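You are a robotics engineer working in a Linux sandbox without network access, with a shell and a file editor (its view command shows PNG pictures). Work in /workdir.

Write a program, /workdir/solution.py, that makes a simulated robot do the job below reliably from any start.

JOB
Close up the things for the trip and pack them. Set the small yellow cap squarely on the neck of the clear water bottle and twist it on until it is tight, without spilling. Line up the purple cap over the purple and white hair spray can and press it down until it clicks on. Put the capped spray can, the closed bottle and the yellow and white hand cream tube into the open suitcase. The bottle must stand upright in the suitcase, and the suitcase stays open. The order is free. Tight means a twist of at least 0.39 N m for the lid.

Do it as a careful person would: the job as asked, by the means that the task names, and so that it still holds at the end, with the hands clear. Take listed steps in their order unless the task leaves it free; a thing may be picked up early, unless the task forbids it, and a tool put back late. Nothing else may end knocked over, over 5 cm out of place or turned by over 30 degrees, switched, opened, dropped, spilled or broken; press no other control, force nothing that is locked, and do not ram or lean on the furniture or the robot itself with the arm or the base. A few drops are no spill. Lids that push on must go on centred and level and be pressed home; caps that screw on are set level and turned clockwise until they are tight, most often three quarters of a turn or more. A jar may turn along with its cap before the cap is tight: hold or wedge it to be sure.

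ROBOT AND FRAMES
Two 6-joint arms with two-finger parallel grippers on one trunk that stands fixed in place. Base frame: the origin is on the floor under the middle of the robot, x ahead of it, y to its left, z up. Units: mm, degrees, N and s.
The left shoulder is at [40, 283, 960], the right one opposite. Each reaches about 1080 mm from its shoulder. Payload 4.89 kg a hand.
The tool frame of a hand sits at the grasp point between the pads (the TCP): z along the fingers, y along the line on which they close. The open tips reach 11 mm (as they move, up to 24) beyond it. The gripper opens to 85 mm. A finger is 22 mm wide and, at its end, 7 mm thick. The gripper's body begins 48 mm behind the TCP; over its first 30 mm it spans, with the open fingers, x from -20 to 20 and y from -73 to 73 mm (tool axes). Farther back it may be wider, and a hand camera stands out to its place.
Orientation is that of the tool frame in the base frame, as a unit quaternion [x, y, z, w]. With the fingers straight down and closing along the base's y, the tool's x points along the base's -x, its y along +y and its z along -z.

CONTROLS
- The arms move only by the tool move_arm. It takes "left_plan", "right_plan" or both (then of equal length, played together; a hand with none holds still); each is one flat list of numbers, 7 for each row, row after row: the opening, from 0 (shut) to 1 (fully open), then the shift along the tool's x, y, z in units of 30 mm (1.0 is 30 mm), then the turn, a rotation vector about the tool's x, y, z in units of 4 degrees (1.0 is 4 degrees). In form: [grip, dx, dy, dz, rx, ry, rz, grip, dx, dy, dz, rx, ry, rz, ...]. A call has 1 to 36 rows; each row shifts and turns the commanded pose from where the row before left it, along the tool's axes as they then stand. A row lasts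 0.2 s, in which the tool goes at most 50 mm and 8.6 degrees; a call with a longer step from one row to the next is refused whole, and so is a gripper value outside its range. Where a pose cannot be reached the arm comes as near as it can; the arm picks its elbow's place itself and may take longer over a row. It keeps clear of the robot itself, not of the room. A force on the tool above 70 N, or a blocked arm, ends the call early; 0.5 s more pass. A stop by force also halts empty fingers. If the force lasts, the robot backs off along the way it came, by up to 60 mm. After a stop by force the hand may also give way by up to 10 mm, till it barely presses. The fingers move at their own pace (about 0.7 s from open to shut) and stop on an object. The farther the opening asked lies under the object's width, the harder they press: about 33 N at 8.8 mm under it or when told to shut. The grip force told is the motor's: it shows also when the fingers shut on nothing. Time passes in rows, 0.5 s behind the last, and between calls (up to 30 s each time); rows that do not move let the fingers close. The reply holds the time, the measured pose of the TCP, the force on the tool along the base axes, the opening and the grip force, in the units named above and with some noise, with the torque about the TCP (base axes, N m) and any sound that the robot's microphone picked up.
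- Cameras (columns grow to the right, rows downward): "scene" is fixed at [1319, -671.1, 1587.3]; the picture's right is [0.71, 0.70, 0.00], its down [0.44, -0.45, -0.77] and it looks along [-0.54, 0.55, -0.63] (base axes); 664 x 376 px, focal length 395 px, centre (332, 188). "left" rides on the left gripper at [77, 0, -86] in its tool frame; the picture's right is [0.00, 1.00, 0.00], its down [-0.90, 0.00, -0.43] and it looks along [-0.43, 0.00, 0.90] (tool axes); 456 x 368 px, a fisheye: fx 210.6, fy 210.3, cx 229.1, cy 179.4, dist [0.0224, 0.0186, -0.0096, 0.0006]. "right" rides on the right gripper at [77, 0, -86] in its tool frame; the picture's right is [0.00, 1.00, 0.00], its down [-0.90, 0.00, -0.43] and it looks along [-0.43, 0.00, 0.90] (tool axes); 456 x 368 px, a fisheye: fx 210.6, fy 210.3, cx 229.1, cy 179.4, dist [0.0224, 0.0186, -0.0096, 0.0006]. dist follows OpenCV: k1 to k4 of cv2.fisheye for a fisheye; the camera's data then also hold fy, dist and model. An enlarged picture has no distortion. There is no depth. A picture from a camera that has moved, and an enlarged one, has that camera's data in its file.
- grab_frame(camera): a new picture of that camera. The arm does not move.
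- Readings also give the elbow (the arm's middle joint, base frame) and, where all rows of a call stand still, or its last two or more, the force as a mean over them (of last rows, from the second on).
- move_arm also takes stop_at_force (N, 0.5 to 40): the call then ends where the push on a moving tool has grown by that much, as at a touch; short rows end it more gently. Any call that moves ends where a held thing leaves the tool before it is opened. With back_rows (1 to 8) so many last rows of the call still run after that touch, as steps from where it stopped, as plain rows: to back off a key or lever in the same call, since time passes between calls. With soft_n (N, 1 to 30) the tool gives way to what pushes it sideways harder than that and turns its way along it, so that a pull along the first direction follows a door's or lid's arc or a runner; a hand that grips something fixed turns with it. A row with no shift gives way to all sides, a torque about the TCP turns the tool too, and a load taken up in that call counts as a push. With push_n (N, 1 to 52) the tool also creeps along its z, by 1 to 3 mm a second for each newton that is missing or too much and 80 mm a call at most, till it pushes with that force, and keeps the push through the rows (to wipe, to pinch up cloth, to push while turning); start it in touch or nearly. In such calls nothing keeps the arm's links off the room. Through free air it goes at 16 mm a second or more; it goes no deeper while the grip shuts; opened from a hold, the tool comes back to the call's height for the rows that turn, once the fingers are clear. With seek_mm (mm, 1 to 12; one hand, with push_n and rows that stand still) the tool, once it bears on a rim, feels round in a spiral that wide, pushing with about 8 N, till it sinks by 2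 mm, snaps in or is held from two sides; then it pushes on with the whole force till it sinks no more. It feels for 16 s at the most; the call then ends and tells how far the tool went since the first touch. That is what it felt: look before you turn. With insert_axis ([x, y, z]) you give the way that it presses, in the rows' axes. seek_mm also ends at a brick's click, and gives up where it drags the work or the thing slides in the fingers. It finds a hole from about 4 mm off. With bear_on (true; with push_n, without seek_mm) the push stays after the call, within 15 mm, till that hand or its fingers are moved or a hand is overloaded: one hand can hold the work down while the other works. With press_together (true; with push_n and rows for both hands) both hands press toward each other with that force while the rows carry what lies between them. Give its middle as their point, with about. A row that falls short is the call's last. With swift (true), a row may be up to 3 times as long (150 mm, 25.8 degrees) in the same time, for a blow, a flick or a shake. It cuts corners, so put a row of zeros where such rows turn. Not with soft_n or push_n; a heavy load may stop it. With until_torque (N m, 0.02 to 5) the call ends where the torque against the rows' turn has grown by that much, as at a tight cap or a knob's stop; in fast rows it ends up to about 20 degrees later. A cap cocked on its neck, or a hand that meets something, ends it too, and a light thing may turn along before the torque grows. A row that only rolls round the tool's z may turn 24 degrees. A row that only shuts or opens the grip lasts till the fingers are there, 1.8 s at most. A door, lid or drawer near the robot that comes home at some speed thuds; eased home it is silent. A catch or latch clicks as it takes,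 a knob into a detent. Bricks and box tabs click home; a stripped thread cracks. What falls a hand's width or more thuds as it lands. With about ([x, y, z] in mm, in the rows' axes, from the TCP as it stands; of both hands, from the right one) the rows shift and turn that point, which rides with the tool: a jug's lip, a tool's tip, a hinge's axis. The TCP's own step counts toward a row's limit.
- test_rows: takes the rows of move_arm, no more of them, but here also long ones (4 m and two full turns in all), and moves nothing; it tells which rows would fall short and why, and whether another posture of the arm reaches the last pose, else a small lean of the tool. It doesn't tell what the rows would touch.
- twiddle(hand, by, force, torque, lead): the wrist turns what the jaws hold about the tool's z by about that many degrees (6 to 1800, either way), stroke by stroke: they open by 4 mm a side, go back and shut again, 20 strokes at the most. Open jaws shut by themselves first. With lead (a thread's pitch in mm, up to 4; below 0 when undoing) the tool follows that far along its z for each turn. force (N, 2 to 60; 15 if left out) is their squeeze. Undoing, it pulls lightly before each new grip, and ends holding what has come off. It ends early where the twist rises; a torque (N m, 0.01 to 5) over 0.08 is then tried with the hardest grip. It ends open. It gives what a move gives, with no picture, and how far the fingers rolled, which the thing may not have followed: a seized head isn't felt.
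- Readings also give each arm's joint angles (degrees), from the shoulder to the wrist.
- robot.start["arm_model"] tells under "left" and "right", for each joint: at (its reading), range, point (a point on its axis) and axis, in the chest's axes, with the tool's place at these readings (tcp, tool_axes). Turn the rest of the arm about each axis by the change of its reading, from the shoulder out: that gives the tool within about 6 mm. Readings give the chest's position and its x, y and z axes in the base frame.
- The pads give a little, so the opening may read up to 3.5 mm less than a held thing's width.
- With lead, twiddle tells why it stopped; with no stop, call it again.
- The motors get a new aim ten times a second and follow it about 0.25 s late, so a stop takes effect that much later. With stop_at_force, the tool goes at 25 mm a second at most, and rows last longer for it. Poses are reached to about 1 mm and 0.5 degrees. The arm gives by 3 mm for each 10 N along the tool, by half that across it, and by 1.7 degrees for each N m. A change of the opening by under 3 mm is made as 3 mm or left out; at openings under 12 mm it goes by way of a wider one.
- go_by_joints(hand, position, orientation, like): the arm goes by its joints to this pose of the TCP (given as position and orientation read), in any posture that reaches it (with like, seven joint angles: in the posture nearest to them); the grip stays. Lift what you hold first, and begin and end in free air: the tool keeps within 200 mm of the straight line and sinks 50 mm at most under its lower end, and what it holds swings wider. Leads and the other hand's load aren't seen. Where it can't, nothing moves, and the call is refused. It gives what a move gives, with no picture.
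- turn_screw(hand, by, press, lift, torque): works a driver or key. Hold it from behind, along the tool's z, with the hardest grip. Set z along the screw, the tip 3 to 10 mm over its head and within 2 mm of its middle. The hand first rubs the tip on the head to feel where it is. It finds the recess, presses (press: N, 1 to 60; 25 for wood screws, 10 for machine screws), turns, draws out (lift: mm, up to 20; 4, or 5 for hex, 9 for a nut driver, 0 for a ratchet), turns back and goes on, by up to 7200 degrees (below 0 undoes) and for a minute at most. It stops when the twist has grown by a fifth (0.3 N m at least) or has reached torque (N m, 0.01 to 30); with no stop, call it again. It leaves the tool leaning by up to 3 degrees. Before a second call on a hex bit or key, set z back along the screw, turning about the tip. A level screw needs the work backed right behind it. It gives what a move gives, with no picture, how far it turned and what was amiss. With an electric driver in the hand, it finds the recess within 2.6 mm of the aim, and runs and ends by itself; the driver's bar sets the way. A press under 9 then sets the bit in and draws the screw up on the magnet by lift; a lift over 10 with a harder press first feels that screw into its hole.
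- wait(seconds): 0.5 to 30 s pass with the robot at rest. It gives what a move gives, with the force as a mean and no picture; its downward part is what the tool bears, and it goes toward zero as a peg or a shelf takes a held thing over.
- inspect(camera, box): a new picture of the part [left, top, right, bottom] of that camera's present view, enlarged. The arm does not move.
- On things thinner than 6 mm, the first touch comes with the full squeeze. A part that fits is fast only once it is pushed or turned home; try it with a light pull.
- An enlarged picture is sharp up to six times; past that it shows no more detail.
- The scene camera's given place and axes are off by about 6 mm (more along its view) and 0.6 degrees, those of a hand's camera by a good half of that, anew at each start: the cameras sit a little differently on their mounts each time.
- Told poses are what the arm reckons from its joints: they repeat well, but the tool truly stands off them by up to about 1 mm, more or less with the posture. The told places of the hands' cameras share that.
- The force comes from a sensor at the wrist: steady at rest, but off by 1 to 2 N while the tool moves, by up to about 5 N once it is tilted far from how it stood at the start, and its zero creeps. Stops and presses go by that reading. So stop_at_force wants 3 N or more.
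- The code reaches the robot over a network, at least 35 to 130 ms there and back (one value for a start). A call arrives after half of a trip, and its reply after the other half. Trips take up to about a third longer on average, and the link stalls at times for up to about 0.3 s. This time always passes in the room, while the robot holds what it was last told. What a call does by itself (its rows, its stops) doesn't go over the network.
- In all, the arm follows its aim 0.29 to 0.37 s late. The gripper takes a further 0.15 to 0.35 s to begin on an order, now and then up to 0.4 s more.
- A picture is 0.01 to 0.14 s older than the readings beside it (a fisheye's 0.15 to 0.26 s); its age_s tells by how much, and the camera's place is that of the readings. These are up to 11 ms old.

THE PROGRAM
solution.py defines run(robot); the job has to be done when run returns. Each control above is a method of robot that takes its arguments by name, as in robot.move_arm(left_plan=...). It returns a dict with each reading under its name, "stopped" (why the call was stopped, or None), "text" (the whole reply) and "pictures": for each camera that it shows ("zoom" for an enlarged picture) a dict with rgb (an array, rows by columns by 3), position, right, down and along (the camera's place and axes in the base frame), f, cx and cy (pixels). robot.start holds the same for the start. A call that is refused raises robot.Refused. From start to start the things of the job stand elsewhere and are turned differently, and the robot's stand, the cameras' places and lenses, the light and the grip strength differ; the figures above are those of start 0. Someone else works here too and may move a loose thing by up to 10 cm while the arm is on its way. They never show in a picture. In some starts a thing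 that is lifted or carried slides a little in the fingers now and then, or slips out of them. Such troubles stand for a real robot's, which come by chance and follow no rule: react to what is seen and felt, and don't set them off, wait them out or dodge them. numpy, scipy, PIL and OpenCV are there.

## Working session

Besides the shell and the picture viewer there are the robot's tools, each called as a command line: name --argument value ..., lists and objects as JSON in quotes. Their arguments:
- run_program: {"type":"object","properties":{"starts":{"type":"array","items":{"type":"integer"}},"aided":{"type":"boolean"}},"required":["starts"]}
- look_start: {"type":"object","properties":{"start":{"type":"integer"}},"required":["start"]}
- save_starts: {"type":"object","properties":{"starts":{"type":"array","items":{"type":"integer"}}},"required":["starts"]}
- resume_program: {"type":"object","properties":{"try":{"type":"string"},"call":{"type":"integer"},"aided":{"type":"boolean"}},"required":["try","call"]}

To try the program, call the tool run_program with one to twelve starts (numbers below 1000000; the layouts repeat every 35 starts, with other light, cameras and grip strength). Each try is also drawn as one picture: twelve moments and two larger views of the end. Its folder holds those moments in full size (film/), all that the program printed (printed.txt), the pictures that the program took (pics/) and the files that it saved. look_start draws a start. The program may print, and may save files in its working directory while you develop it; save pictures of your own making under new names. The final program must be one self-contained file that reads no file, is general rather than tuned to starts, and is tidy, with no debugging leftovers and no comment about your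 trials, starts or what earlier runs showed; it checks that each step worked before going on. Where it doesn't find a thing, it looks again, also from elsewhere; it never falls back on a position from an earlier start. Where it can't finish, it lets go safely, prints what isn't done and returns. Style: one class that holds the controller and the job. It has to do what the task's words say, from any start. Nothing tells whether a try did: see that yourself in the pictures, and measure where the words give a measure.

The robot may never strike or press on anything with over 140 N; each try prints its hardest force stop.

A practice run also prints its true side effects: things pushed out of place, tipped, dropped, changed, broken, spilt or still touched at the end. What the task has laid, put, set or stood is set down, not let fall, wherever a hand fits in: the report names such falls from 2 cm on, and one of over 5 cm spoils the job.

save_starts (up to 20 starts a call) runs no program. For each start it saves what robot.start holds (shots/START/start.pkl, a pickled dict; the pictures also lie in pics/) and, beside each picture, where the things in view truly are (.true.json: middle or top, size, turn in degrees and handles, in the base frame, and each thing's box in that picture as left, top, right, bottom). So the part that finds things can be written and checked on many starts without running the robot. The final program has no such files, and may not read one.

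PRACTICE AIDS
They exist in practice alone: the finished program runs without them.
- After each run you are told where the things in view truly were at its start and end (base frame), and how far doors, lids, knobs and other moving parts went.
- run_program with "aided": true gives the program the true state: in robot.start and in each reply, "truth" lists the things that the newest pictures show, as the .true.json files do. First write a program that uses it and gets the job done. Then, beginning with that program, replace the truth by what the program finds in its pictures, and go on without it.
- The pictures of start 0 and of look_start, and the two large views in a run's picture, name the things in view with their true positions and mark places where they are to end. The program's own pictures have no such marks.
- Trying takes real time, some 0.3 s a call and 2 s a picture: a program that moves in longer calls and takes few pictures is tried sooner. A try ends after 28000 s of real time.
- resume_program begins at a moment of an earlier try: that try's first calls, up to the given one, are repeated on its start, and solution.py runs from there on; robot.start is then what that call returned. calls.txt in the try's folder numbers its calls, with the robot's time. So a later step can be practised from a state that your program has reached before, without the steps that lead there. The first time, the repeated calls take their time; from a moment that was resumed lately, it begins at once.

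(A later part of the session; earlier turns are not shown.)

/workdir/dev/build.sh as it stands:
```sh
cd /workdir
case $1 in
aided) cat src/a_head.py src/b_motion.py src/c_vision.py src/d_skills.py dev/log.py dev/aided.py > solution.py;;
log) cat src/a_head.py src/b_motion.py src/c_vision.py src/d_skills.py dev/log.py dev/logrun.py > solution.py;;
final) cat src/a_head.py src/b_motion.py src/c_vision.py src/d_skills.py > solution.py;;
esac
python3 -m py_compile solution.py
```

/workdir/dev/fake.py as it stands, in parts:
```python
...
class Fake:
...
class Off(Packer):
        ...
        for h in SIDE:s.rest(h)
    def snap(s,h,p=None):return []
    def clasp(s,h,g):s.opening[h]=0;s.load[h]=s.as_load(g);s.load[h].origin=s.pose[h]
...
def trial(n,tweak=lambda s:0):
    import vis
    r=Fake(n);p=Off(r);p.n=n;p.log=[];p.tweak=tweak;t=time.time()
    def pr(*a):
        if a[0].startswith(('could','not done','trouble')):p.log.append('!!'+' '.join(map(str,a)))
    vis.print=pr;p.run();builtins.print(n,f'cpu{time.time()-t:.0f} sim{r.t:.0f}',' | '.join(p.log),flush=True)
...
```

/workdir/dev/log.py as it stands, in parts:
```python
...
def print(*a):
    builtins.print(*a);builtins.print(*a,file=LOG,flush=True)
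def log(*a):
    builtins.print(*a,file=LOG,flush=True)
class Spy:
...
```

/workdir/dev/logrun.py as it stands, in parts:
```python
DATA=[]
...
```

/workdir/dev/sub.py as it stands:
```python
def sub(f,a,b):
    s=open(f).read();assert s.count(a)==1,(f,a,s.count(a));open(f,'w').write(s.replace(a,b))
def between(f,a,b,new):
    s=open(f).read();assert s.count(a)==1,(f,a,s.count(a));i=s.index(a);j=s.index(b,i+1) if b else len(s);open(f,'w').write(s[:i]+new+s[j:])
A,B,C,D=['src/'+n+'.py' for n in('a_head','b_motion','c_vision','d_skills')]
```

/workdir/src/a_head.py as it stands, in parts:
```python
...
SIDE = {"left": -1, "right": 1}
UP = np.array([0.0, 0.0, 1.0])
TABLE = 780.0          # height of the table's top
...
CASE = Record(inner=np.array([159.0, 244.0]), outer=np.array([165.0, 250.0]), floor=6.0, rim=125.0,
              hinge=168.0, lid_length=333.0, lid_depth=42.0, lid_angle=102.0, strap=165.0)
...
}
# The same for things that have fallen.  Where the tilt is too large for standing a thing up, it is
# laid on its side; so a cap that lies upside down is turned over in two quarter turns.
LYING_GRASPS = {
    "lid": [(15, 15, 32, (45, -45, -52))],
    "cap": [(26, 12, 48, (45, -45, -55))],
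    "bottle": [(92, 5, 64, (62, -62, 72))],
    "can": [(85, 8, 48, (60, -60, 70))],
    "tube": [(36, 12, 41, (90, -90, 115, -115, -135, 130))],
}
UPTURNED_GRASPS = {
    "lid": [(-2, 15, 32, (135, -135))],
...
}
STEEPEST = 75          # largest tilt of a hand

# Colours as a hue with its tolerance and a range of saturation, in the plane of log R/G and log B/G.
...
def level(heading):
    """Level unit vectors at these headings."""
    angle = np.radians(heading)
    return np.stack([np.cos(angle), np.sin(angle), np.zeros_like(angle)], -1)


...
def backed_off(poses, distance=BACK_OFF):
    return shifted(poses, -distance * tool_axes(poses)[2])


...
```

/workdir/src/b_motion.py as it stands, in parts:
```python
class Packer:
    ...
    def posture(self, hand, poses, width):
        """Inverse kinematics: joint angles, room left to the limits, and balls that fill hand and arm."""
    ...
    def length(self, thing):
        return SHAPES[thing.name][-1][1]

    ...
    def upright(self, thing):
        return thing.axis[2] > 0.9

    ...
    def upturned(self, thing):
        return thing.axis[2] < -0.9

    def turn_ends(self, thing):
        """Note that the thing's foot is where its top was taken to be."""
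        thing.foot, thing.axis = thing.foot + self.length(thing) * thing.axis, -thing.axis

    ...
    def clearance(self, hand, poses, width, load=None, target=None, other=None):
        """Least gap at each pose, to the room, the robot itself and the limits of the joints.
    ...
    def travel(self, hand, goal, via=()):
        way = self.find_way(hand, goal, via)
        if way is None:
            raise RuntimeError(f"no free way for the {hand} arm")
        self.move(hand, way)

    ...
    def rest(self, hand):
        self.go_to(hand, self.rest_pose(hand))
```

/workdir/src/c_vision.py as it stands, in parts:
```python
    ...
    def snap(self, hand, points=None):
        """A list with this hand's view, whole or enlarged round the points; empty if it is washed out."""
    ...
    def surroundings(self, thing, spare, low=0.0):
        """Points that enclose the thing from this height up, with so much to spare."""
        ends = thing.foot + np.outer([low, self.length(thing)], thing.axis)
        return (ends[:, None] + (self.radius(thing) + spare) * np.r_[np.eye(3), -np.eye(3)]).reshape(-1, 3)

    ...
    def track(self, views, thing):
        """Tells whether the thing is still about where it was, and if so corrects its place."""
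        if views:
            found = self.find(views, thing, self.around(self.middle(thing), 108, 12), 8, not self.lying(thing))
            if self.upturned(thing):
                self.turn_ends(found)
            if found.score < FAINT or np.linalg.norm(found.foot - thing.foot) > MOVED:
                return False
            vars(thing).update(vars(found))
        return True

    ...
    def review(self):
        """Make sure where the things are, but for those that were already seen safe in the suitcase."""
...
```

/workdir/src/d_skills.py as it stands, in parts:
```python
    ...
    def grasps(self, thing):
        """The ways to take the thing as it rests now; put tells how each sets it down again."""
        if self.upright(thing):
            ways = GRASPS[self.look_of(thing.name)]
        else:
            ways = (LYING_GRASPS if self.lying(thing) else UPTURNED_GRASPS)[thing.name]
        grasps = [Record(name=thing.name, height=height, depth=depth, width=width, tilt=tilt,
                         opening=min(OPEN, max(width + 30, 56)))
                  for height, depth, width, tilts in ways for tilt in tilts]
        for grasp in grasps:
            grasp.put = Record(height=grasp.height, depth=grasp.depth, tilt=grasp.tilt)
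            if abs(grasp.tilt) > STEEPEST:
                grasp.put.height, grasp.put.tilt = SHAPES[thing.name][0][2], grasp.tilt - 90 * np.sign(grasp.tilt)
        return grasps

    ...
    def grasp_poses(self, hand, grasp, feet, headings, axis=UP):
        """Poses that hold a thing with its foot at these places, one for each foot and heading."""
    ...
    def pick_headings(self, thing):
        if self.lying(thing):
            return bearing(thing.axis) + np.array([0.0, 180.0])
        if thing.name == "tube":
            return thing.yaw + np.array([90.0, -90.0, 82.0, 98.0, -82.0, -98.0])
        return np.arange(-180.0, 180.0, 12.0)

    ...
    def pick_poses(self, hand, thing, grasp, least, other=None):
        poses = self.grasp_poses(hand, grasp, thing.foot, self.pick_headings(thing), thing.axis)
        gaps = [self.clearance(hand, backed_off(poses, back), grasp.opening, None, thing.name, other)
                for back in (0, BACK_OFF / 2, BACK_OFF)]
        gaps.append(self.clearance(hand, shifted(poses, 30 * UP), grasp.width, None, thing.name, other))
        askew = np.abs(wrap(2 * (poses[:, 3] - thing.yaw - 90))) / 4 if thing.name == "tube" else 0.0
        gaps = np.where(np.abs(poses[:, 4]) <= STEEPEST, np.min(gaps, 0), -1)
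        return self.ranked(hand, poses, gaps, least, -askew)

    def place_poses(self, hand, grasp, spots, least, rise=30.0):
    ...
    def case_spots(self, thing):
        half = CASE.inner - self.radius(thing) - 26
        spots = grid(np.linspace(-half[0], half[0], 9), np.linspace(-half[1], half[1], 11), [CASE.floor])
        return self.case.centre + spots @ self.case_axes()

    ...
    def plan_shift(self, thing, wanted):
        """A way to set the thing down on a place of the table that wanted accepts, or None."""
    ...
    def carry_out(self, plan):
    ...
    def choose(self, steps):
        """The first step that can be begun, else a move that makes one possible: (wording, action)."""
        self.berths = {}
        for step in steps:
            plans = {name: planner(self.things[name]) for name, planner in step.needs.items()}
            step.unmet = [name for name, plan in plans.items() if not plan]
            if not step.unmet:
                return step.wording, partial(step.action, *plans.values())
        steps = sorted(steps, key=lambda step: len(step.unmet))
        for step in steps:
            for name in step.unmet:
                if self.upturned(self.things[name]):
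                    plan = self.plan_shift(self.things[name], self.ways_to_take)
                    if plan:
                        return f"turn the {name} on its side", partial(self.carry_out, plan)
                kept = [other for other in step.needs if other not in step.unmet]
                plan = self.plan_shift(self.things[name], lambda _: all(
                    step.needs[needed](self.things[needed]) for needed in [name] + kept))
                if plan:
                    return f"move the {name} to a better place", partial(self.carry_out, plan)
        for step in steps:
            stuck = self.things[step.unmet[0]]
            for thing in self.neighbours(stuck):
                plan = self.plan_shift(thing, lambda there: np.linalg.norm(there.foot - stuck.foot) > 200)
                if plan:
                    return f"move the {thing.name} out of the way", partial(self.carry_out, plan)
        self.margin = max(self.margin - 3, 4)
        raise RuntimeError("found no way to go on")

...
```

```bash
cd /workdir && cat > dev/exp.py <<'EOF'
# experiments: arrange things deliberately, then run the job
class Exp(Logged):
    def quarter(s,name):
        t=s.things[name]
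        p=s.plan_shift(t,s.ways_to_take);s.carry_out(p);s.rest(p.hand);s.review()
    def flip(s,name):
        s.turn_ends(s.things[name]);s.quarter(name);s.quarter(name);s.turn_ends(s.things[name])
        t=s.things[name];t.foot[2]=TABLE+s.length(t)
        for h in SIDE:
            up=Record(name=name,foot=t.foot*(1,1,0)+TABLE*UP,axis=UP,yaw=0)
            P=s.pick_poses(h,up,s.grasps(up)[0],10)
            for p in P[:16:5]:
                for back in (140,80):
                    s.travel(h,backed_off(p,back));log('HOLLOW',name);s.snap(h,s.surroundings(t,22))
            s.rest(h)
    def survey(s):
        super().survey()
        for n in ('lid','cap'): s.flip(n)
def run(robot):
    try: Exp(Spy(robot)).run()
    finally: pickle.dump(DATA,open('data.pkl','wb'))
EOF
sed -i 's#^final)#exp) cat src/a_head.py src/b_motion.py src/c_vision.py src/d_skills.py dev/log.py dev/logrun.py dev/exp.py > solution.py;;\nfinal)#' dev/build.sh
cat > dev/t_flip.py <<'EOF'
from fake import *
def tw(s):
    for n in ('lid','cap'): s.turn_ends(s.things[n])
def tw2(s):
    t=s.things['tube'];a=level(np.array(s.n*77.));t.foot=t.foot-70*a+21*UP;t.axis=a;t.yaw=s.n*77.
def tw3(s):
    t=s.things['can'];a=level(np.array(s.n*77.));t.foot=t.foot-80*a+24*UP;t.axis=a;t.yaw=s.n*77.
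for n in map(int,sys.argv[2:]): trial(n,eval(sys.argv[1]))
EOF
sed -i 's/    def snap(s,h,p=None):return \[\]/    def snap(s,h,p=None):return []\n    def calibrate(s,h):pass/' dev/fake.py
(timeout 500 python3 dev/t_flip.py tw 0 1 2 3 5 & timeout 500 python3 dev/t_flip.py tw2 0 1 2 3 5 6 7; wait) 2>&1 | cut -c1-700
```

```text
0 cpu54 sim349 tube:l104/50 h-7>24@697,413 | tube:r104/50 h32>-0@1013,-250 | lid:r-2/-135 h0>-132@725,-320 | bottle:l92/62 h-36>-36@700,-225 | cap:r17/135 h-132>48@754,-38 | cap:l26/-55 h-132>-168@750,-34 | CAPl | can:r143/50 h24>-12@1011,-365 | bottle:l92/62 h-36>-24@700,-86 | lid:r15/-52 h-132>144@722,-305 | SCREW320 | bottle:r208/50 h12>12@1018,-140
1 cpu20 sim299 tube:l104/50 h-50>12@725,386 | tube:r104/60 h20>72@994,-105 | cap:r17/135 h156>36@697,-9 | cap:l26/-55 h-144>48@711,3 | CAPl | can:r108/55 h36>72@993,-258 | lid:r-2/-135 h36>36@685,-334 | lid:r15/-52 h36>-144@666,-347 | SCREW320 | bottle:r208/50 h12>-0@1043,-399
2 cpu14 sim286 tube:r104/50 h21>60@1020,-207 | cap:l17/135 h48>12@668,106 | cap:l26/-55 h-168>36@684,114 | CAPl | can:r143/50 h24>12@961,-279 | lid:l-2/-135 h-36>72@679,-162 | lid:r15/-52 h72>-120@670,-182 | SCREW320 | bottle:r208/50 h0>0@1043,-349
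3 cpu37 sim332 tube:l104/50 h-75>24@697,413 | tube:r104/50 h32>0@1013,-174 | lid:r-2/-135 h-0>-120@727,-293 | lid:r15/-52 h-120>144@722,-277 | SCREW320 | bottle:r208/50 h12>-0@1043,-399 | can:l98/55 h-12>-12@836,110 | cap:l17/-135 h-24>120@756,3 | cap:r26/-55 h120>-84@761,14 | CAPl | can:r143/50 h24>0@1011,-289
5 cpu27 sim305 tube:r104/40 h106>12@1014,-87 | bottle:l92/62 h-24>-36@728,-141 | cap:l17/135 h-144>-96@817,116 | cap:l26/-55 h84>72@819,145 | CAPl | can:r143/50 h36>12@1011,-202 | lid:r-2/135 h-108>36@695,-10 | lid:l15/-52 h-144>48@712,5 | SCREW320 | bottle:r208/50 h12>0@1043,-349
0 cpu260 sim141 CAPl | can:r143/50 h24>0@1011,-250 | SCREW320 | bottle:r208/50 h12>-0@1043,-399 | !!could not plan the next step: found no way to go on | !!could not plan the next step: found no way to go on | !!could not plan the next step: found no way to go on | !!could not plan the next step: found no way to go on | !!not done: pack the tube
1 cpu6 sim207 CAPl | can:r108/55 h36>72@993,-258 | tube:r36/-115 h-103>-144@1019,-368 | lid:r12/25 h72>24@697,-315 | SCREW320 | bottle:r208/50 h12>12@968,-140
2 cpu14 sim231 CAPl | can:r108/55 h24>72@993,-208 | tube:l36/90 h154>24@732,360 | tube:r36/130 h24>48@1045,-282 | lid:l12/25 h-12>-36@670,-252 | SCREW320 | bottle:r208/50 h0>0@967,-349
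```

```bash
cd /workdir && cat > dev/t_ly.py <<'EOF'
from fake import *
# how many lying headings of a thing can be picked / packed, per grasp tilt
name=sys.argv[1]
import vis
tilts=(90,-90,115,-115,135,-135,65,-65,50,-50)
LYING_GRASPS['tube']=[(36,12,41,tilts)]
for n in map(int,sys.argv[2:]):
    s=Off(Fake(n));s.n=n;s.tweak=lambda s:0;s.survey();t=s.things[name];f=t.foot.copy()
    out=[]
    for yaw in range(0,360,45):
        a=level(np.array(yaw*1.));t.foot=f-70*a+21*UP;t.axis=a;t.yaw=yaw
        out.append(f'{yaw}:'+','.join(f'{h[0]}{g.tilt}' for g in s.grasps(t) for h in SIDE if len(s.pick_poses(h,t,g,10))))
    builtins.print(n,np.round(f),' '.join(out))
    builtins.print('   berths',{f'{h[0]}{g.tilt}':len(s.place_poses(h,g,s.case_spots(t),10,CASE.rim+30)) for g in s.grasps(t) for h in SIDE})
EOF
python3 dev/t_ly.py tube 0 1 3 6 | cut -c1-600
```

```text
0 [755. 448. 780.] 0:l90,l-90,l115,l-115,l135,l-135,l65,l-65,l50 45:l90,l-90,l115,l-115,l135,l-135,l65,l-65,l50,l-50 90:l90,l-90,l115,l-115,l135,l-135,l65,l-65,l50,l-50 135:l90,l-90,l115,l-115,l65,l-65,l50,l-50 180:l90,l-90,l-115,l65,l-65,l50,l-50 225:l90,l-90,l115,l-115,l65,l-65,l50,l-50 270:l90,l-90,l115,l-115,l135,l-135,l65,l-65,l50,l-50 315:l90,l-90,l115,l-115,l135,l-135,l65,l-65,l50,l-50
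   berths {'l90': 0, 'r90': 0, 'l-90': 0, 'r-90': 0, 'l115': 0, 'r115': 0, 'l-115': 0, 'r-115': 0, 'l135': 0, 'r135': 0, 'l-135': 0, 'r-135': 0, 'l65': 0, 'r65': 0, 'l-65': 0, 'r-65': 0, 'l50': 0, 'r50': 0, 'l-50': 0, 'r-50': 0}
1 [757. 340. 780.] 0:l90,l65 45:l65,l-65,l50,l-50 90:l90,l-90,l65,l-65,l50,l-50 135:l90,l-90,l115,l-115,l65,l-65,l50,l-50 180:l-90,l-115,l-65 225:l90,l-90,l115,l-115 270:l90,l-90,l115,l-115,l135,l-135,l65,l-65 315:l90,l-90,l115,l-115,l135,l-135,l65,l-65,l50,l-50
   berths {'l90': 0, 'r90': 0, 'l-90': 0, 'r-90': 0, 'l115': 0, 'r115': 3, 'l-115': 0, 'r-115': 38, 'l135': 0, 'r135': 2, 'l-135': 0, 'r-135': 2, 'l65': 0, 'r65': 0, 'l-65': 0, 'r-65': 0, 'l50': 0, 'r50': 0, 'l-50': 0, 'r-50': 0}
3 [744. 479. 780.] 0:l90,l-90,l115,l-115,l135,l-135,l65,l-65,l50 45:l90,l-90,l115,l-115,l135,l-135,l65,l-65,l50,l-50 90:l90,l-90,l115,l-115,l135,l-135,l65,l-65,l50,l-50 135:l90,l-90,l115,l-115,l135,l-135,l65,l-65,l50,l-50 180:l90,l-90,l115,l-115,l65,l-65,l50,l-50 225:l90,l-90,l115,l-115,l65,l-65,l50,l-50 270:l90,l-90,l115,l-115,l135,l-135,l65,l-65,l50,l-50 315:l90,l-90,l115,l-115,l135,l-135,l65,l-65,l50,l-50
   berths {'l90': 0, 'r90': 0, 'l-90': 0, 'r-90': 0, 'l115': 0, 'r115': 0, 'l-115': 0, 'r-115': 0, 'l135': 0, 'r135': 0, 'l-135': 0, 'r-135': 0, 'l65': 0, 'r65': 0, 'l-65': 0, 'r-65': 0, 'l50': 0, 'r50': 0, 'l-50': 0, 'r-50': 0}
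6 [630. 421. 780.] 0:l90,l-90,l115,l-115,l135,l-135,l65,l-65,l50 45:l90,l-90,l115,r115,l-115,l135,r135,l-135,l65,l-65,l50,l-50 90:l90,l-90,l115,l-115,l135,l-135,l65,l-65,l50,l-50 135:l90,l-90,l115,l-115,l135,l-135,l65,l-65,l50,l-50 180:l90,l-90,l-115,l-135,l65,l-65,l50,l-50 225:l90,l-90,l115,l-115,l135,l-135,l65,l-65,l50,l-50,r-50 270:l90,l-90,l115,l-115,l135,l-135,l65,l-65,l50,l-50 315:l90,l-90,l115,l-115,l135,l-135,l65,l-65,l50,l-50
   berths {'l90': 0, 'r90': 0, 'l-90': 0, 'r-90': 0, 'l115': 0, 'r115': 3, 'l-115': 0, 'r-115': 30, 'l135': 0, 'r135': 2, 'l-135': 0, 'r-135': 2, 'l65': 0, 'r65': 0, 'l-65': 0, 'r-65': 0, 'l50': 0, 'r50': 0, 'l-50': 0, 'r-50': 0}
```

```bash
cd /workdir && cat > /tmp/e.py <<'EOF'
import sys; sys.path.insert(0,'dev')
from sub import *
sub(A,'''    "tube": [(36, 12, 41, (90, -90, 115, -115, -135, 130))],''','''    "tube": [(38, 12, 41, (62, -62, 50, -50))],''')
sub(A,'''# The same for things that have fallen.  Where the tilt is too large for standing a thing up, it is
# laid on its side; so a cap that lies upside down is turned over in two quarter turns.
''','''# The same for things that lie on their side and are stood up again.
''')
sub(A,'''UPTURNED_GRASPS = {''','''# A cap that lies upside down is first laid on its side.
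UPTURNED_GRASPS = {''')
sub(A,'''STEEPEST = 75          # largest tilt of a hand
''','')
sub(D,'<= STEEPEST','<= 75')
sub(D,'if abs(grasp.tilt) > STEEPEST:','if self.upturned(thing):')
between(D,'        steps = sorted(steps, key=lambda step: len(step.unmet))','        for step in steps:\n            stuck','''        steps = sorted(steps, key=lambda step: len(step.unmet))
        wants = [(step, self.things[name]) for step in steps for name in step.unmet]
        for step, thing in sorted(wants, key=lambda want: self.upright(want[1])):
            needed = [thing.name] + [name for name in step.needs if name not in step.unmet]
            plan = not self.upturned(thing) and self.plan_shift(
                thing, lambda _: all(step.needs[name](self.things[name]) for name in needed))
            if plan:
                return f"move the {thing.name} to a better place", partial(self.carry_out, plan)
            plan = not self.upright(thing) and self.plan_shift(thing, self.ways_to_take)
            if plan:
                return f"right the {thing.name}", partial(self.carry_out, plan)
''')
EOF
python3 /tmp/e.py; (timeout 550 python3 dev/t_flip.py tw 0 1 2 3 5 6 7 & timeout 550 python3 dev/t_flip.py tw2 0 1 2 3 5 6 7; wait) 2>&1 | cut -c1-400
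```

```text
0 cpu10 sim209 CAPl | can:r143/50 h24>0@1011,-250 | SCREW320 | bottle:r208/50 h12>-0@1043,-399 | tube:l38/-62 h180>60@709,425 | tube:r104/50 h60>24@1014,-100
1 cpu8 sim225 CAPl | can:r108/55 h36>72@993,-258 | tube:l38/-62 h-103>60@737,285 | tube:r104/40 h60>36@1045,-368 | lid:r12/25 h72>24@697,-315 | SCREW320 | bottle:r208/50 h12>12@968,-140
2 cpu8 sim226 CAPl | can:r108/55 h24>72@993,-208 | tube:l38/-62 h-26>60@737,369 | tube:r104/40 h60>36@1045,-318 | lid:l12/25 h-12>-36@670,-252 | SCREW320 | bottle:r208/50 h0>12@968,-90
0 cpu37 sim326 lid:r-2/-135 h0>-132@725,-320 | lid:r15/-52 h-132>144@722,-305 | tube:l104/50 h-7>24@697,413 | tube:r104/50 h32>-0@1013,-250 | can:l98/55 h-12>-12@696,194 | cap:r17/135 h156>36@725,19 | SCREW320 | bottle:r208/50 h12>-0@1043,-399 | cap:l26/-55 h-144>-168@722,22 | CAPl | can:r143/50 h36>12@1011,-135
1 cpu13 sim295 cap:r17/135 h156>36@697,-9 | cap:l26/-55 h-144>48@711,3 | CAPl | can:r108/55 h36>72@993,-258 | lid:r-2/-135 h36>36@685,-334 | lid:r15/-52 h36>-144@666,-347 | SCREW320 | bottle:r208/50 h12>-0@1043,-399 | tube:l104/50 h-50>-0@752,332 | tube:r104/50 h8>24@964,-100
2 cpu11 sim286 tube:r104/50 h21>60@1020,-207 | cap:l17/135 h48>12@668,106 | cap:l26/-55 h-168>36@684,114 | CAPl | can:r143/50 h24>12@961,-279 | lid:l-2/-135 h-36>72@679,-162 | lid:r15/-52 h72>-120@670,-182 | SCREW320 | bottle:r208/50 h0>0@1043,-349
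3 cpu41 sim223 SCREW320 | bottle:r208/50 h12>-0@1043,-399 | tube:l38/-62 h51>60@709,425 | tube:r104/50 h60>0@1013,-174 | can:l98/55 h-12>-12@836,110 | CAPl | can:r143/50 h24>0@1011,-289
5 cpu13 sim228 tube:l38/-62 h-155>48@711,312 | tube:r104/50 h48>0@1013,-124 | bottle:l92/62 h-24>-36@700,-141 | CAPl | can:r143/50 h36>-0@1011,-239 | SCREW320 | bottle:r208/50 h12>0@1043,-349
6 cpu10 sim224 CAPl | can:r108/55 h36>72@993,-258 | tube:l38/-62 h-78>48@683,368 | tube:r104/40 h48>36@1045,-368 | bottle:l92/62 h-36>-36@728,-169 | SCREW320 | bottle:r208/50 h12>12@968,-140
3 cpu31 sim328 lid:r-2/-135 h-0>-120@727,-293 | lid:r15/-52 h-120>144@722,-277 | SCREW320 | bottle:r208/50 h12>-0@1043,-399 | cap:l17/-135 h-24>84@761,-24 | cap:r26/45 h-96>24@752,-7 | tube:l104/50 h-75>24@697,413 | tube:r104/50 h32>0@1013,-174 | can:l98/55 h-12>-12@836,110 | CAPl | can:r143/50 h24>0@1011,-289
7 cpu4 sim187 tube:r38/50 h179>72@1009,-200 | CAPl | can:r143/50 h24>12@954,-274 | SCREW320 | bottle:r208/50 h12>-0@1041,-337
5 cpu16 sim306 tube:r104/40 h106>12@1014,-87 | lid:r-2/-135 h0>-120@727,-265 | lid:r15/-52 h-120>144@722,-249 | bottle:l92/62 h-24>-36@728,-141 | SCREW320 | bottle:r208/50 h12>0@1043,-349 | cap:r17/135 h-84>60@784,17 | cap:l26/45 h60>12@780,-6 | CAPl | can:r143/50 h36>-0@1011,-200
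6 cpu13 sim304 tube:r104/40 h92>60@994,-179 | cap:r17/135 h-120>36@697,-37 | cap:l26/-55 h-144>-180@694,-32 | CAPl | can:r143/50 h36>-0@961,-289 | lid:l-2/-135 h-36>84@677,-161 | lid:r15/45 h-96>12@666,-174 | bottle:l92/62 h-36>-36@756,-225 | SCREW320 | bottle:r208/50 h0>-0@1043,-399
7 cpu8 sim284 tube:r104/40 h97>36@1035,-231 | cap:r17/135 h156>24@696,49 | cap:l26/-55 h-156>72@679,61 | CAPl | can:r143/50 h24>12@949,-196 | lid:r-2/-135 h24>-132@669,-292 | lid:r15/45 h48>0@665,-284 | SCREW320 | bottle:r208/50 h12>0@1016,-339
```

```bash
cd /workdir && bash dev/build.sh exp
```

```text
(no output)
```

run_program --starts '[1,2,7]'

```text
start 1: the program ran to its end; ended at 906 s after 454 calls; force stops 0; side effects: none; picture: runs/025_start1/film.png
truly, at the start (base frame, mm): water bottle middle [671.0, -195.0, 886.0], turned 88.0 degrees; hair spray can middle [692.0, 244.0, 857.0], turned 71.0 degrees; weekend case top [1050.0, -250.0, 786.0], turned 0.0 degrees; hand cream tube middle [757.0, 340.0, 850.0], turned -140.0 degrees; hair spray button middle [692.0, 244.0, 931.0], slid to -0.0 (shut 0.0, open 3.0); lid middle [690.0, -280.0, 786.0], turned 0.0 degrees; lid middle [710.0, -20.0, 801.0], turned 0.0 degrees
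truly, at the end (base frame, mm): water bottle middle [973.0, -396.0, 892.0], turned 76.0 degrees; hair spray can middle [991.0, -245.0, 863.0], turned 108.0 degrees; weekend case top [1050.0, -250.0, 786.0], turned 0.0 degrees; hand cream tube middle [966.0, -91.0, 856.0], turned -70.0 degrees
truly, parts that move: hair spray button slides from 0 (shut) to 3 (open) mm: -0 at the start, -0 to -0 on the way, -0 at the end; left hasp turns from 0 (shut) to 100 (open) degrees: 100 at the start, 100 to 100 on the way, 100 at the end; iron heat dial turns from 0 (shut) to 270 (open) degrees: 0 at the start, 0 to 0 on the way, 0 at the end; right hasp turns from 0 (shut) to 100 (open) degrees: 100 at the start, 100 to 100 on the way, 100 at the end; case lid turns from 0 (shut) to 102 (open) degrees: 102 at the start, 102 to 102 on the way, 102 at the end; middle table drawer slides from 0 (shut) to 340 (open) mm: 0 at the start, 0 to 0 on the way, 0 at the end; right table drawer slides from 0 (shut) to 340 (open) mm: -0 at the start, -0 to -0 on the way, -0 at the end; water mister trigger turns from 0 (shut) to 20 (open) degrees: -0 at the start, -0 to -0 on the way, -0 at the end
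cannot see the tube
next: right the cap
next: move the cap to a better place
next: put the cap on the can
next: pack the can
next: right the lid
next: move the lid to a better place
next: screw the lid on the bottle
the lid is tight with a twist of 0.58 N m
next: pack the bottle
next: move the tube to a better place
next: pack the tube
the job is done

start 2: the program crashed; ended at 101 s after 47 calls; force stops 0; side effects: none; picture: runs/025_start2/film.png
truly, at the start (base frame, mm): water bottle middle [772.0, -223.0, 886.0], turned -51.0 degrees; hair spray can middle [637.0, -26.0, 857.0], turned -60.0 degrees; weekend case top [1050.0, -200.0, 786.0], turned 0.0 degrees; hand cream tube middle [665.0, 378.0, 850.0], turned -69.0 degrees; hair spray button middle [637.0, -26.0, 931.0], slid to -0.0 (shut 0.0, open 3.0)
truly, at the end (base frame, mm): water bottle middle [772.0, -223.0, 886.0], turned -51.0 degrees; hair spray can middle [637.0, -26.0, 857.0], turned -60.0 degrees; weekend case top [1050.0, -200.0, 786.0], turned 0.0 degrees; hand cream tube middle [665.0, 378.0, 850.0], turned -69.0 degrees
truly, parts that move: hair spray button slides from 0 (shut) to 3 (open) mm: -0 at the start, -0 to -0 on the way, -0 at the end; left hasp turns from 0 (shut) to 100 (open) degrees: 100 at the start, 100 to 100 on the way, 100 at the end; right hasp turns from 0 (shut) to 100 (open) degrees: 100 at the start, 100 to 100 on the way, 100 at the end
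Traceback (most recent call last):
  File "solution.py", line 1657, in run
    try: Exp(Spy(robot)).run()
         ~~~~~~~~~~~~~~~~~~~^^
  File "solution.py", line 1550, in run
    (self.review if self.things else self.survey)()
    ~~~~~~~~~~~~~~~~~~~~~~~~~~~~~~~~~~~~~~~~~~~~~^^
  File "solution.py", line 1655, in survey
    for n in ('lid','cap'): s.flip(n)
                            ~~~~~~^^^
  File "solution.py", line 1644, in flip
    s.turn_ends(s.things[name]);s.quarter(name);s.quarter(name);s.turn_ends(s.things[name])
                                                ~~~~~~~~~^^^^^^
  File "solution.py", line 1642, in quarter
    p=s.plan_shift(t,s.ways_to_take);s.carry_out(p);s.rest(p.hand);s.review()
                                     ~~~~~~~~~~~^^^
  File "solution.py", line 1634, in carry_out
    log('  plan',p.hand,p.grasp.height,p.grasp.tilt,np.round(p.pick),np.round(p.place));super().carry_out(p)
                 ^^^^^^
AttributeError: 'NoneType' object has no attribute 'hand'

start 7: the program crashed; ended at 203 s after 102 calls; force stops 0; side effects: none; picture: runs/025_start7/film.png
truly, at the start (base frame, mm): water bottle middle [650.0, -138.0, 886.0], turned -123.0 degrees; hair spray can middle [838.0, 205.0, 857.0], turned 48.0 degrees; weekend case top [1038.0, -189.0, 786.0], turned 4.0 degrees; hand cream tube middle [666.0, 296.0, 850.0], turned 7.0 degrees; hair spray button middle [838.0, 205.0, 931.0], slid to -0.0 (shut 0.0, open 3.0); lid middle [690.0, -230.0, 786.0], turned 0.0 degrees; right hasp middle [843.0, -362.0, 873.0], turned to 100.0 degrees (shut 0.0, open 100.0); wash bag middle [750.0, -480.0, 822.0]; left hasp middle [822.0, -43.0, 873.0], turned to 100.0 degrees (shut 0.0, open 100.0)
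truly, at the end (base frame, mm): water bottle middle [650.0, -138.0, 886.0], turned -123.0 degrees; hair spray can middle [838.0, 205.0, 857.0], turned 48.0 degrees; hand cream tube middle [666.0, 296.0, 850.0], turned 7.0 degrees
truly, parts that move: hair spray button slides from 0 (shut) to 3 (open) mm: -0 at the start, -0 to -0 on the way, -0 at the end; right hasp turns from 0 (shut) to 100 (open) degrees: 100 at the start, 100 to 100 on the way, 100 at the end; left hasp turns from 0 (shut) to 100 (open) degrees: 100 at the start, 100 to 100 on the way, 100 at the end; right table drawer slides from 0 (shut) to 340 (open) mm: -0 at the start, -0 to -0 on the way, -0 at the end
Traceback (most recent call last):
  File "solution.py", line 1657, in run
    try: Exp(Spy(robot)).run()
         ~~~~~~~~~~~~~~~~~~~^^
  File "solution.py", line 1550, in run
    (self.review if self.things else self.survey)()
    ~~~~~~~~~~~~~~~~~~~~~~~~~~~~~~~~~~~~~~~~~~~~~^^
  File "solution.py", line 1655, in survey
    for n in ('lid','cap'): s.flip(n)
                            ~~~~~~^^^
  File "solution.py", line 1644, in flip
    s.turn_ends(s.things[name]);s.quarter(name);s.quarter(name);s.turn_ends(s.things[name])
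                                                ~~~~~~~~~^^^^^^
  File "solution.py", line 1642, in quarter
    p=s.plan_shift(t,s.ways_to_take);s.carry_out(p);s.rest(p.hand);s.review()
                                     ~~~~~~~~~~~^^^
  File "solution.py", line 1634, in carry_out
    log('  plan',p.hand,p.grasp.height,p.grasp.tilt,np.round(p.pick),np.round(p.place));super().carry_out(p)
                 ^^^^^^
AttributeError: 'NoneType' object has no attribute 'hand'
```

```bash
cd /workdir; for s in 1 2 7; do echo "== $s"; grep -E "next:|plan |find (lid|cap)|could not|cannot|case |heard|stopped|stop_at" runs/025_start$s/log.txt | cut -c1-175 | sed -n 1,44p; done
```

```text
== 1
  case [1049.4 -246.2  780. ] 0.3 bare 0 shift [array([0., 0., 0.]), array([0., 0., 0.])]
  find cap v12 s=0.51 at [714. -20. 802.] yaw 0 moved -1.0 
  find lid v12 s=0.46 at [ 690. -283.  786.] yaw 0 moved -1.0 
    #27 62.8 r n=3 {'stop_at_force': 15} p=[490.0, -400.1, 1199.5] F=[0.0, -0.8, 0.4] Tz=0.04 w=85.1 g=0.0 q7=-46.6 
    #40 92.1 l n=3 {'stop_at_force': 15} p=[490.4, 400.5, 1200.3] F=[0.9, -1.1, -0.3] Tz=0.02 w=85.1 g=0.1 q7=-47.0 
cannot see the tube
  case [1045.  -245.8  780. ] 0.3 bare 221 shift [array([-0.4, -2. ,  0.7]), array([ 2.1,  1.2, -2.9])]
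  find cap v12 s=0.53 at [711. -19. 802.] yaw 0 moved 2.2 
  find lid v12 s=0.44 at [ 688. -282.  786.] yaw 0 moved 2.0 
  plan right -2 -135 [ 678. -286.  806.   24.   45.] [ 685. -334.  807.   36.  -45.]
  find lid v1 s=0.63 at [ 688. -280.  786.] yaw 0 moved 13.2 
  find lid v1 s=0.55 at [ 688. -280.  786.] yaw 0 moved 13.0 
  find lid v2 s=0.59 at [ 689. -280.  786.] yaw 0 moved 13.0 
    #72 179.7 r n=23 {'stop_at_force': 4.0} p=[684.9, -333.8, 807.9] F=[-0.7, 0.6, 2.7] Tz=0.05 w=31.2 g=33.8 q7=-23.8 ['touch']
  find cap v6 s=0.49 at [712. -17. 802.] yaw 0 moved 2.2 
  find lid v6 LYING s=0.37 at [ 666. -350.  796.] yaw -143 moved 5.6 
    #100 233.7 r n=3 {'stop_at_force': 15} p=[490.5, -400.7, 1200.3] F=[0.1, -0.5, -0.3] Tz=0.02 w=62.3 g=0.0 q7=-46.5 
  plan right 15 -52 [ 652. -361.  808.   37.   38.] [ 666. -333.  804.  144.  -52.]
  find lid v1 LYING s=0.74 at [ 666. -349.  796.] yaw -144 moved 0.7 
  find lid v1 LYING s=0.69 at [ 666. -350.  796.] yaw -118 moved 2.8 
  find lid v2 LYING s=0.70 at [ 666. -349.  796.] yaw -146 moved 2.6 
    #110 257.9 r n=23 {'stop_at_force': 4.0} p=[666.5, -333.1, 809.7] F=[0.0, -1.2, 2.4] Tz=0.06 w=31.2 g=33.1 q7=-149.3 ['touch']
  find cap v6 s=0.49 at [712. -17. 802.] yaw 0 moved 0.2 
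  find lid v6 s=0.40 at [ 676. -341.  786.] yaw 234 moved 1.4 
  plan right 17 135 [704. -13. 814. 156. -45.] [640.  21. 812.  24.  45.]
  find cap v1 s=0.64 at [711. -20. 802.] yaw 0 moved 43.1 
  find cap v1 s=0.63 at [711. -20. 802.] yaw 0 moved 43.0 
  find cap v2 s=0.63 at [711. -20. 802.] yaw 0 moved 43.0 
    #146 322.4 r n=23 {'stop_at_force': 4.0} p=[641.1, 21.0, 812.4] F=[0.7, -1.3, 1.3] Tz=0.14 w=45.2 g=32.6 q7=2.7 ['touch']
  find cap v6 LYING s=0.44 at [658.  26. 804.] yaw 21 moved 5.4 
  find lid v6 s=0.41 at [ 676. -341.  786.] yaw 234 moved 13.0 
  plan left 26 -55 [ 669.   30.  814. -159.   35.] [656.  30. 813.  36. -55.]
  find cap v1 LYING s=0.68 at [662.  28. 804.] yaw 26 moved 4.6 
  find cap v1 LYING s=0.70 at [663.  29. 804.] yaw 21 moved 2.8 
  find cap v2 LYING s=0.69 at [662.  28. 804.] yaw 26 moved 2.7 
    #165 362.2 l n=23 {'stop_at_force': 4.0} p=[656.5, 30.3, 822.0] F=[0.0, 0.5, 2.6] Tz=0.03 w=45.2 g=31.6 q7=30.7 ['touch']
  find cap v6 s=0.59 at [649.  28. 802.] yaw 126 moved 3.9 
  find lid v6 s=0.38 at [ 676. -341.  786.] yaw 234 moved 13.0 
next: right the cap
  plan right 17 135 [641.  29. 814. 168. -45.] [640.  21. 812.  24.  45.]
  find cap v1 s=0.66 at [651.  24. 802.] yaw 126 moved 43.2 
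  find cap v1 s=0.63 at [652.  23. 802.] yaw 126 moved 43.0 
  find cap v2 s=0.64 at [651.  24. 802.] yaw 126 moved 43.0 
    #218 463.9 r n=23 {'stop_at_force': 4.0} p=[641.0, 20.8, 809.0] F=[1.0, -1.0, 0.7] Tz=0.12 w=44.8 g=31.9 q7=2.0 ['touch']
== 2
  case [1054.  -203.3  780. ] -0.1 bare 0 shift [array([0., 0., 0.]), array([0., 0., 0.])]
  find cap v12 s=0.40 at [712.  26. 802.] yaw 0 moved -1.0 
  find lid v12 s=0.47 at [ 690. -227.  786.] yaw 0 moved -1.0 
  case [1044.4 -198.8  780. ] -0.0 bare 209 shift [array([2.1, 0.3, 4.1]), array([ 2. , -3.3,  3.3])]
  find cap v12 s=0.58 at [709.  30. 802.] yaw 0 moved 1.9 
  find lid v12 s=0.54 at [ 690. -229.  786.] yaw 0 moved 2.2 
  plan right -2 -135 [ 679. -229.  806.    0.   45.] [ 641. -180.  807. -132.  -45.]
  find lid v1 s=0.71 at [ 690. -228.  786.] yaw 0 moved 13.0 
  find lid v1 s=0.70 at [ 690. -228.  786.] yaw 0 moved 13.0 
  find lid v2 s=0.71 at [ 690. -228.  786.] yaw 0 moved 13.0 
    #38 90.5 r n=23 {'stop_at_force': 4.0} p=[641.9, -179.9, 807.7] F=[0.3, 0.5, 0.9] Tz=-0.03 w=31.5 g=33.6 q7=139.0 ['touch']
  find cap v6 s=0.61 at [709.  30. 802.] yaw 0 moved 0.7 
  find lid v6 LYING s=0.60 at [ 651. -163.  796.] yaw 52 moved 2.8 
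== 7
  case [1037.8 -192.5  780. ] 3.7 bare 0 shift [array([0., 0., 0.]), array([0., 0., 0.])]
  find cap v12 s=0.57 at [709.  28. 802.] yaw 0 moved -1.0 
  find lid v12 s=0.50 at [ 691. -231.  786.] yaw 0 moved -1.0 
  case [1030.2 -190.   780. ] 4.2 bare 185 shift [array([ 0.9, -0.8,  5.8]), array([ 0.6, -0.3,  4.3])]
  find cap v12 s=0.57 at [710.  28. 802.] yaw 0 moved 1.4 
  find lid v12 s=0.48 at [ 691. -231.  786.] yaw 0 moved 1.0 
  plan right -2 -135 [ 681. -235.  806.   24.   45.] [ 683. -276.  807.   48.  -45.]
  find lid v1 s=0.62 at [ 690. -232.  786.] yaw 0 moved 13.0 
  find lid v1 s=0.58 at [ 690. -231.  786.] yaw 0 moved 13.0 
  find lid v2 s=0.60 at [ 690. -232.  786.] yaw 0 moved 13.0 
    #38 92.6 r n=23 {'stop_at_force': 4.0} p=[682.3, -276.1, 805.7] F=[0.5, -0.2, -1.5] Tz=-0.03 w=31.2 g=26.9 q7=-28.6 ['touch']
  find cap v6 s=0.58 at [711.  27. 802.] yaw 0 moved 0.7 
  find lid v6 LYING s=0.46 at [ 664. -295.  796.] yaw -151 moved 8.4 
  plan right 15 -52 [ 648. -304.  808.   29.   38.] [ 668. -293.  804. -132.  -52.]
  find lid v1 LYING s=0.66 at [ 669. -296.  796.] yaw -132 moved 3.6 
  find lid v1 LYING s=0.69 at [ 668. -297.  796.] yaw -125 moved 1.5 
  find lid v2 LYING s=0.67 at [ 668. -296.  796.] yaw -131 moved 1.3 
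    #57 127.7 r n=23 {'stop_at_force': 4.0} p=[667.9, -293.0, 809.0] F=[1.7, -0.5, 1.1] Tz=0.16 w=31.6 g=27.2 q7=126.0 ['touch']
  find cap v6 s=0.56 at [711.  27. 802.] yaw 0 moved 0.3 
  find lid v6 s=0.41 at [ 678. -286.  786.] yaw -42 moved 2.9 
  plan right 17 135 [703.  31. 814. 156. -45.] [640.  -7. 812.  24.  45.]
  find cap v1 s=0.71 at [713.  28. 802.] yaw 0 moved 43.1 
  find cap v1 s=0.70 at [713.  28. 802.] yaw 0 moved 43.0 
  find cap v2 s=0.70 at [713.  28. 802.] yaw 0 moved 43.0 
    #93 194.8 r n=23 {'stop_at_force': 4.0} p=[640.0, -6.8, 809.1] F=[1.7, 0.2, 1.6] Tz=0.08 w=45.6 g=26.0 q7=0.5 ['touch']
  find cap v6 LYING s=0.51 at [656.  -3. 804.] yaw 19 moved 3.5 
  find lid v6 s=0.42 at [ 680. -285.  786.] yaw -42 moved 13.2 
```

```bash
cd /workdir && cat > dev/t_q.py <<'EOF'
from fake import *
for n,name,c,yaw in((2,'lid',(651,-163,796),52),(7,'cap',(656,-3,804),19),(7,'cap',(656,-3,804),24),(2,'lid',(651,-163,796),48)):
    s=Off(Fake(n));s.n=n;s.tweak=lambda s:0;s.survey();t=s.things[name];a=level(np.array(yaw*1.))
    t.axis=a;t.foot=np.array(c)-a*s.length(t)/2;t.yaw=yaw
    for g in s.grasps(t):
        for h in SIDE:
            P=s.grasp_poses(h,g,t.foot,s.pick_headings(t),t.axis);P=P[np.abs(P[:,4])<75]
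            builtins.print(n,name,g.tilt,h,np.round(P[0]),[round(float(s.clearance(h,backed_off(P,b),g.opening,None,name)[0])) for b in(0,40,80)],round(float(s.posture(h,P,60)[1][0])))
EOF
python3 dev/t_q.py; grep -E "find tube|cannot|locate" runs/025_start1/log.txt | head -24 | cut -c1-150;  grep -E "find tube" runs/025_start1/log.txt | tail -12 | cut -c1-150
```

```text
2 lid 45 left [ 663. -148.  807.   52.  -45.] [16, 8, 9] 78
2 lid 45 right [ 663. -148.  807.   52.  -45.] [7, 8, 9] 69
2 lid -45 left [ 663. -148.  807. -128.   45.] [16, 8, 9] 78
2 lid -45 right [ 663. -148.  807. -128.   45.] [7, 8, 9] 37
2 lid -52 left [ 662. -149.  808. -128.   38.] [20, 10, 7] 91
2 lid -52 right [ 662. -149.  808. -128.   38.] [19, 10, 7] 43
7 cap 45 left [668.   1. 812.  19. -45.] [31, 20, -4] 52
7 cap 45 right [668.   1. 812.  19. -45.] [-10, -42, -74] -10
7 cap -45 left [ 668.    1.  812. -161.   45.] [22, 20, -4] 43
7 cap -45 right [668.   1. 812. 199.  45.] [-10, -42, -74] -10
7 cap -55 left [ 667.    1.  814. -161.   35.] [45, 32, 12] 53
7 cap -55 right [667.   1. 814. 199.  35.] [-3, -3, -24] -3
7 cap 45 left [668.   2. 812.  24. -45.] [35, 22, 17] 65
7 cap 45 right [668.   2. 812.  24. -45.] [-13, -45, -77] -13
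7 cap -45 left [ 668.    2.  812. -156.   45.] [22, 22, 14] 50
7 cap -45 right [668.   2. 812. 204.  45.] [-13, -45, -77] -13
7 cap -55 left [ 666.    2.  814. -156.   35.] [45, 38, 22] 61
7 cap -55 right [666.   2. 814. 204.  35.] [-10, -10, -27] -10
2 lid 45 left [ 664. -149.  807.   48.  -45.] [19, 14, 17] 80
2 lid 45 right [ 664. -149.  807.   48.  -45.] [3, 14, 17] 73
2 lid -45 left [ 664. -149.  807. -132.   45.] [16, 14, 17] 80
2 lid -45 right [ 664. -149.  807. -132.   45.] [3, 14, 17] 32
2 lid -52 left [ 663. -150.  808. -132.   38.] [22, 15, 14] 86
2 lid -52 right [ 663. -150.  808. -132.   38.] [16, 15, 14] 38
  find tube v12 s=0.18 at [755. 346. 850.] yaw 12 moved -1.0 
  locate iron s=0.23 [1.14223e+03 1.22930e+02 2.60000e+00 1.00000e+00] 
  locate wash bag s=0.23 [ 750.56 -524.51   91.44    1.  ] 
  locate mister s=0.28 [ 968.42 -645.5   295.02    1.  ] 
  find tube v12 s=0.26 at [755. 345. 850.] yaw 58 moved -1.0 
  find tube v12 LYING s=0.13 at [774. 395. 801.] yaw 63 moved -1.0 
  find tube v4 s=0.13 at [758. 352. 850.] yaw 57 moved -1.0 
  find tube v4 LYING s=0.05 at [794. 376. 801.] yaw 41 moved -1.0 
  find tube v4 s=0.02 at [ 894. -616.  850.] yaw -6 moved -1.0 
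  find tube v4 LYING s=0.04 at [ 926. -141.  807.] yaw -3 moved -1.0 
  find tube v4 s=0.02 at [ 869. -466.  850.] yaw 95 moved -1.0 
  find tube v4 LYING s=0.03 at [ 633. -246.  801.] yaw 151 moved -1.0 
  find tube v4 s=0.05 at [741. 330. 850.] yaw 7 moved -1.0 
  find tube v4 LYING s=0.06 at [784. 381. 801.] yaw 54 moved -1.0 
cannot see the tube
  locate cap s=0.53 [709.42 -18.68   0.     1.  ] 
  locate cap s=0.65 [713.13 -20.01   0.     1.  ] 
  locate cap s=0.57 [710.04 -18.32   0.     0.98] 
  locate cap s=0.59 [708.52 -20.86   0.     0.99] 
  find tube v12 s=0.29 at [758. 343. 850.] yaw 43 moved -1.0 
  find tube v12 LYING s=0.13 at [805. 331. 801.] yaw -15 moved -1.0 
  find tube v4 s=0.15 at [756. 338. 850.] yaw 110 moved -1.0 
  find tube v4 LYING s=0.05 at [789. 375. 801.] yaw 45 moved -1.0 
  find tube v6 s=0.31 at [751. 345. 850.] yaw 42 moved 8.3 
  find tube v6 s=0.29 at [751. 346. 850.] yaw 41 moved 0.1 
  find tube v6 s=0.29 at [759. 343. 850.] yaw 42 moved 8.2 
  find tube v6 s=0.29 at [759. 343. 850.] yaw 43 moved 0.3 
  find tube v6 s=0.30 at [759. 343. 850.] yaw 43 moved 0.2 
  find tube v6 s=0.30 at [759. 343. 850.] yaw 42 moved 0.5 
  find tube v6 s=0.29 at [759. 343. 850.] yaw 42 moved 0.5 
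  find tube v1 s=0.56 at [758. 343. 850.] yaw 40 moved 1.4 
  find tube v1 s=0.57 at [757. 342. 850.] yaw 33 moved 1.2 
  find tube v2 s=0.56 at [757. 343. 850.] yaw 40 moved 0.4 
  find tube v6 s=0.29 at [763. 334. 850.] yaw 89 moved 3.7 
  find tube v1 s=0.51 at [760. 330. 850.] yaw 94 moved 5.2 
  find tube v4 s=0.33 at [970. -91. 856.] yaw 104 moved 6.3 
```

```bash
cd /workdir && grep -n -E "inspect|grab|find tube" runs/025_start1/log.txt | sed -n 1,24p | cut -c1-110; cat dev/sn.py; grep -A1 HOLLOW runs/025_start1/log.txt | grep inspect | awk '{print $1}' | tr '\n' ' '; grep -A1 HOLLOW runs/025_start7/log.txt | grep inspect | awk '{print $1}' | tr '\n' ' '
```

```text
3:    #3 inspect {'camera': 'left', 'box': [31, 112, 191, 229]}
4:    #4 inspect {'camera': 'left', 'box': [94, 45, 323, 217]}
5:    #5 grab_frame {'camera': 'left'}
6:    #6 inspect {'camera': 'right', 'box': [146, 50, 375, 219]}
7:    #7 inspect {'camera': 'right', 'box': [278, 120, 426, 230]}
8:    #8 grab_frame {'camera': 'right'}
10:    #10 inspect {'camera': 'left', 'box': [30, 34, 197, 171]}
11:    #11 inspect {'camera': 'left', 'box': [149, 36, 373, 169]}
12:    #12 grab_frame {'camera': 'left'}
15:    #15 inspect {'camera': 'right', 'box': [97, 39, 332, 169]}
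16:    #16 inspect {'camera': 'right', 'box': [276, 36, 426, 171]}
17:    #17 grab_frame {'camera': 'right'}
21:  find tube v12 s=0.18 at [755. 346. 850.] yaw 12 moved -1.0 
28:  find tube v12 s=0.26 at [755. 345. 850.] yaw 58 moved -1.0 
29:  find tube v12 LYING s=0.13 at [774. 395. 801.] yaw 63 moved -1.0 
31:    #20 inspect {'camera': 'left', 'box': [149, 38, 312, 198]}
32:    #21 grab_frame {'camera': 'left'}
35:    #24 inspect {'camera': 'right', 'box': [144, 46, 311, 174]}
36:    #25 grab_frame {'camera': 'right'}
39:  find tube v4 s=0.13 at [758. 352. 850.] yaw 57 moved -1.0 
40:  find tube v4 LYING s=0.05 at [794. 376. 801.] yaw 41 moved -1.0 
42:    #29 inspect {'camera': 'left', 'box': [144, 54, 311, 158]}
43:    #30 grab_frame {'camera': 'left'}
46:    #33 inspect {'camera': 'right', 'box': [144, 51, 312, 172]}
# show pictures of a log-build run by call number: sn.py DIR n,n,.. cols scale
import sys,pickle,cv2,numpy as np
sys.path.insert(0,'dev');from util import hcat,vcat
ims=[];cols=int(sys.argv[1]);sc=float(sys.argv[2])
for a in sys.argv[3:]:
    d,ns=a.split(':');D=pickle.load(open('runs/'+d+'/data.pkl','rb'));ns=eval('np.r_[%s]'%ns.replace('-',':'))
    for e in D:
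        if e['n'] in ns:
            im=cv2.resize(cv2.imdecode(e['pic']['rgb'],1)[::-1,::-1,::-1].copy(),None,fx=sc,fy=sc,interpolation=cv2.INTER_AREA)
            cv2.putText(im,f"#{e['n']} {e['hand'][0]}",(2,12),0,0.45,(0,0,255));ims.append(im)
cv2.imwrite('view/a.png',vcat([hcat(ims[i:i+cols]) for i in range(0,len(ims),cols)]))
#121 #123 #125 #127 #129 #131 #133 #135 #176 #178 #180 #182 #184 #186 #188 #190 #193 #195 #197 #199 #201 #203 #205 #207 #68 #70 #72 #74 #76 #78 #80 #82 
```

```bash
cd /workdir && python3 dev/sn.py 5 0.6 025_start1:3,4,10,20,24,121,176,178,182,195,199,207 025_start7:68,70,76
```

```text
(no output)
```

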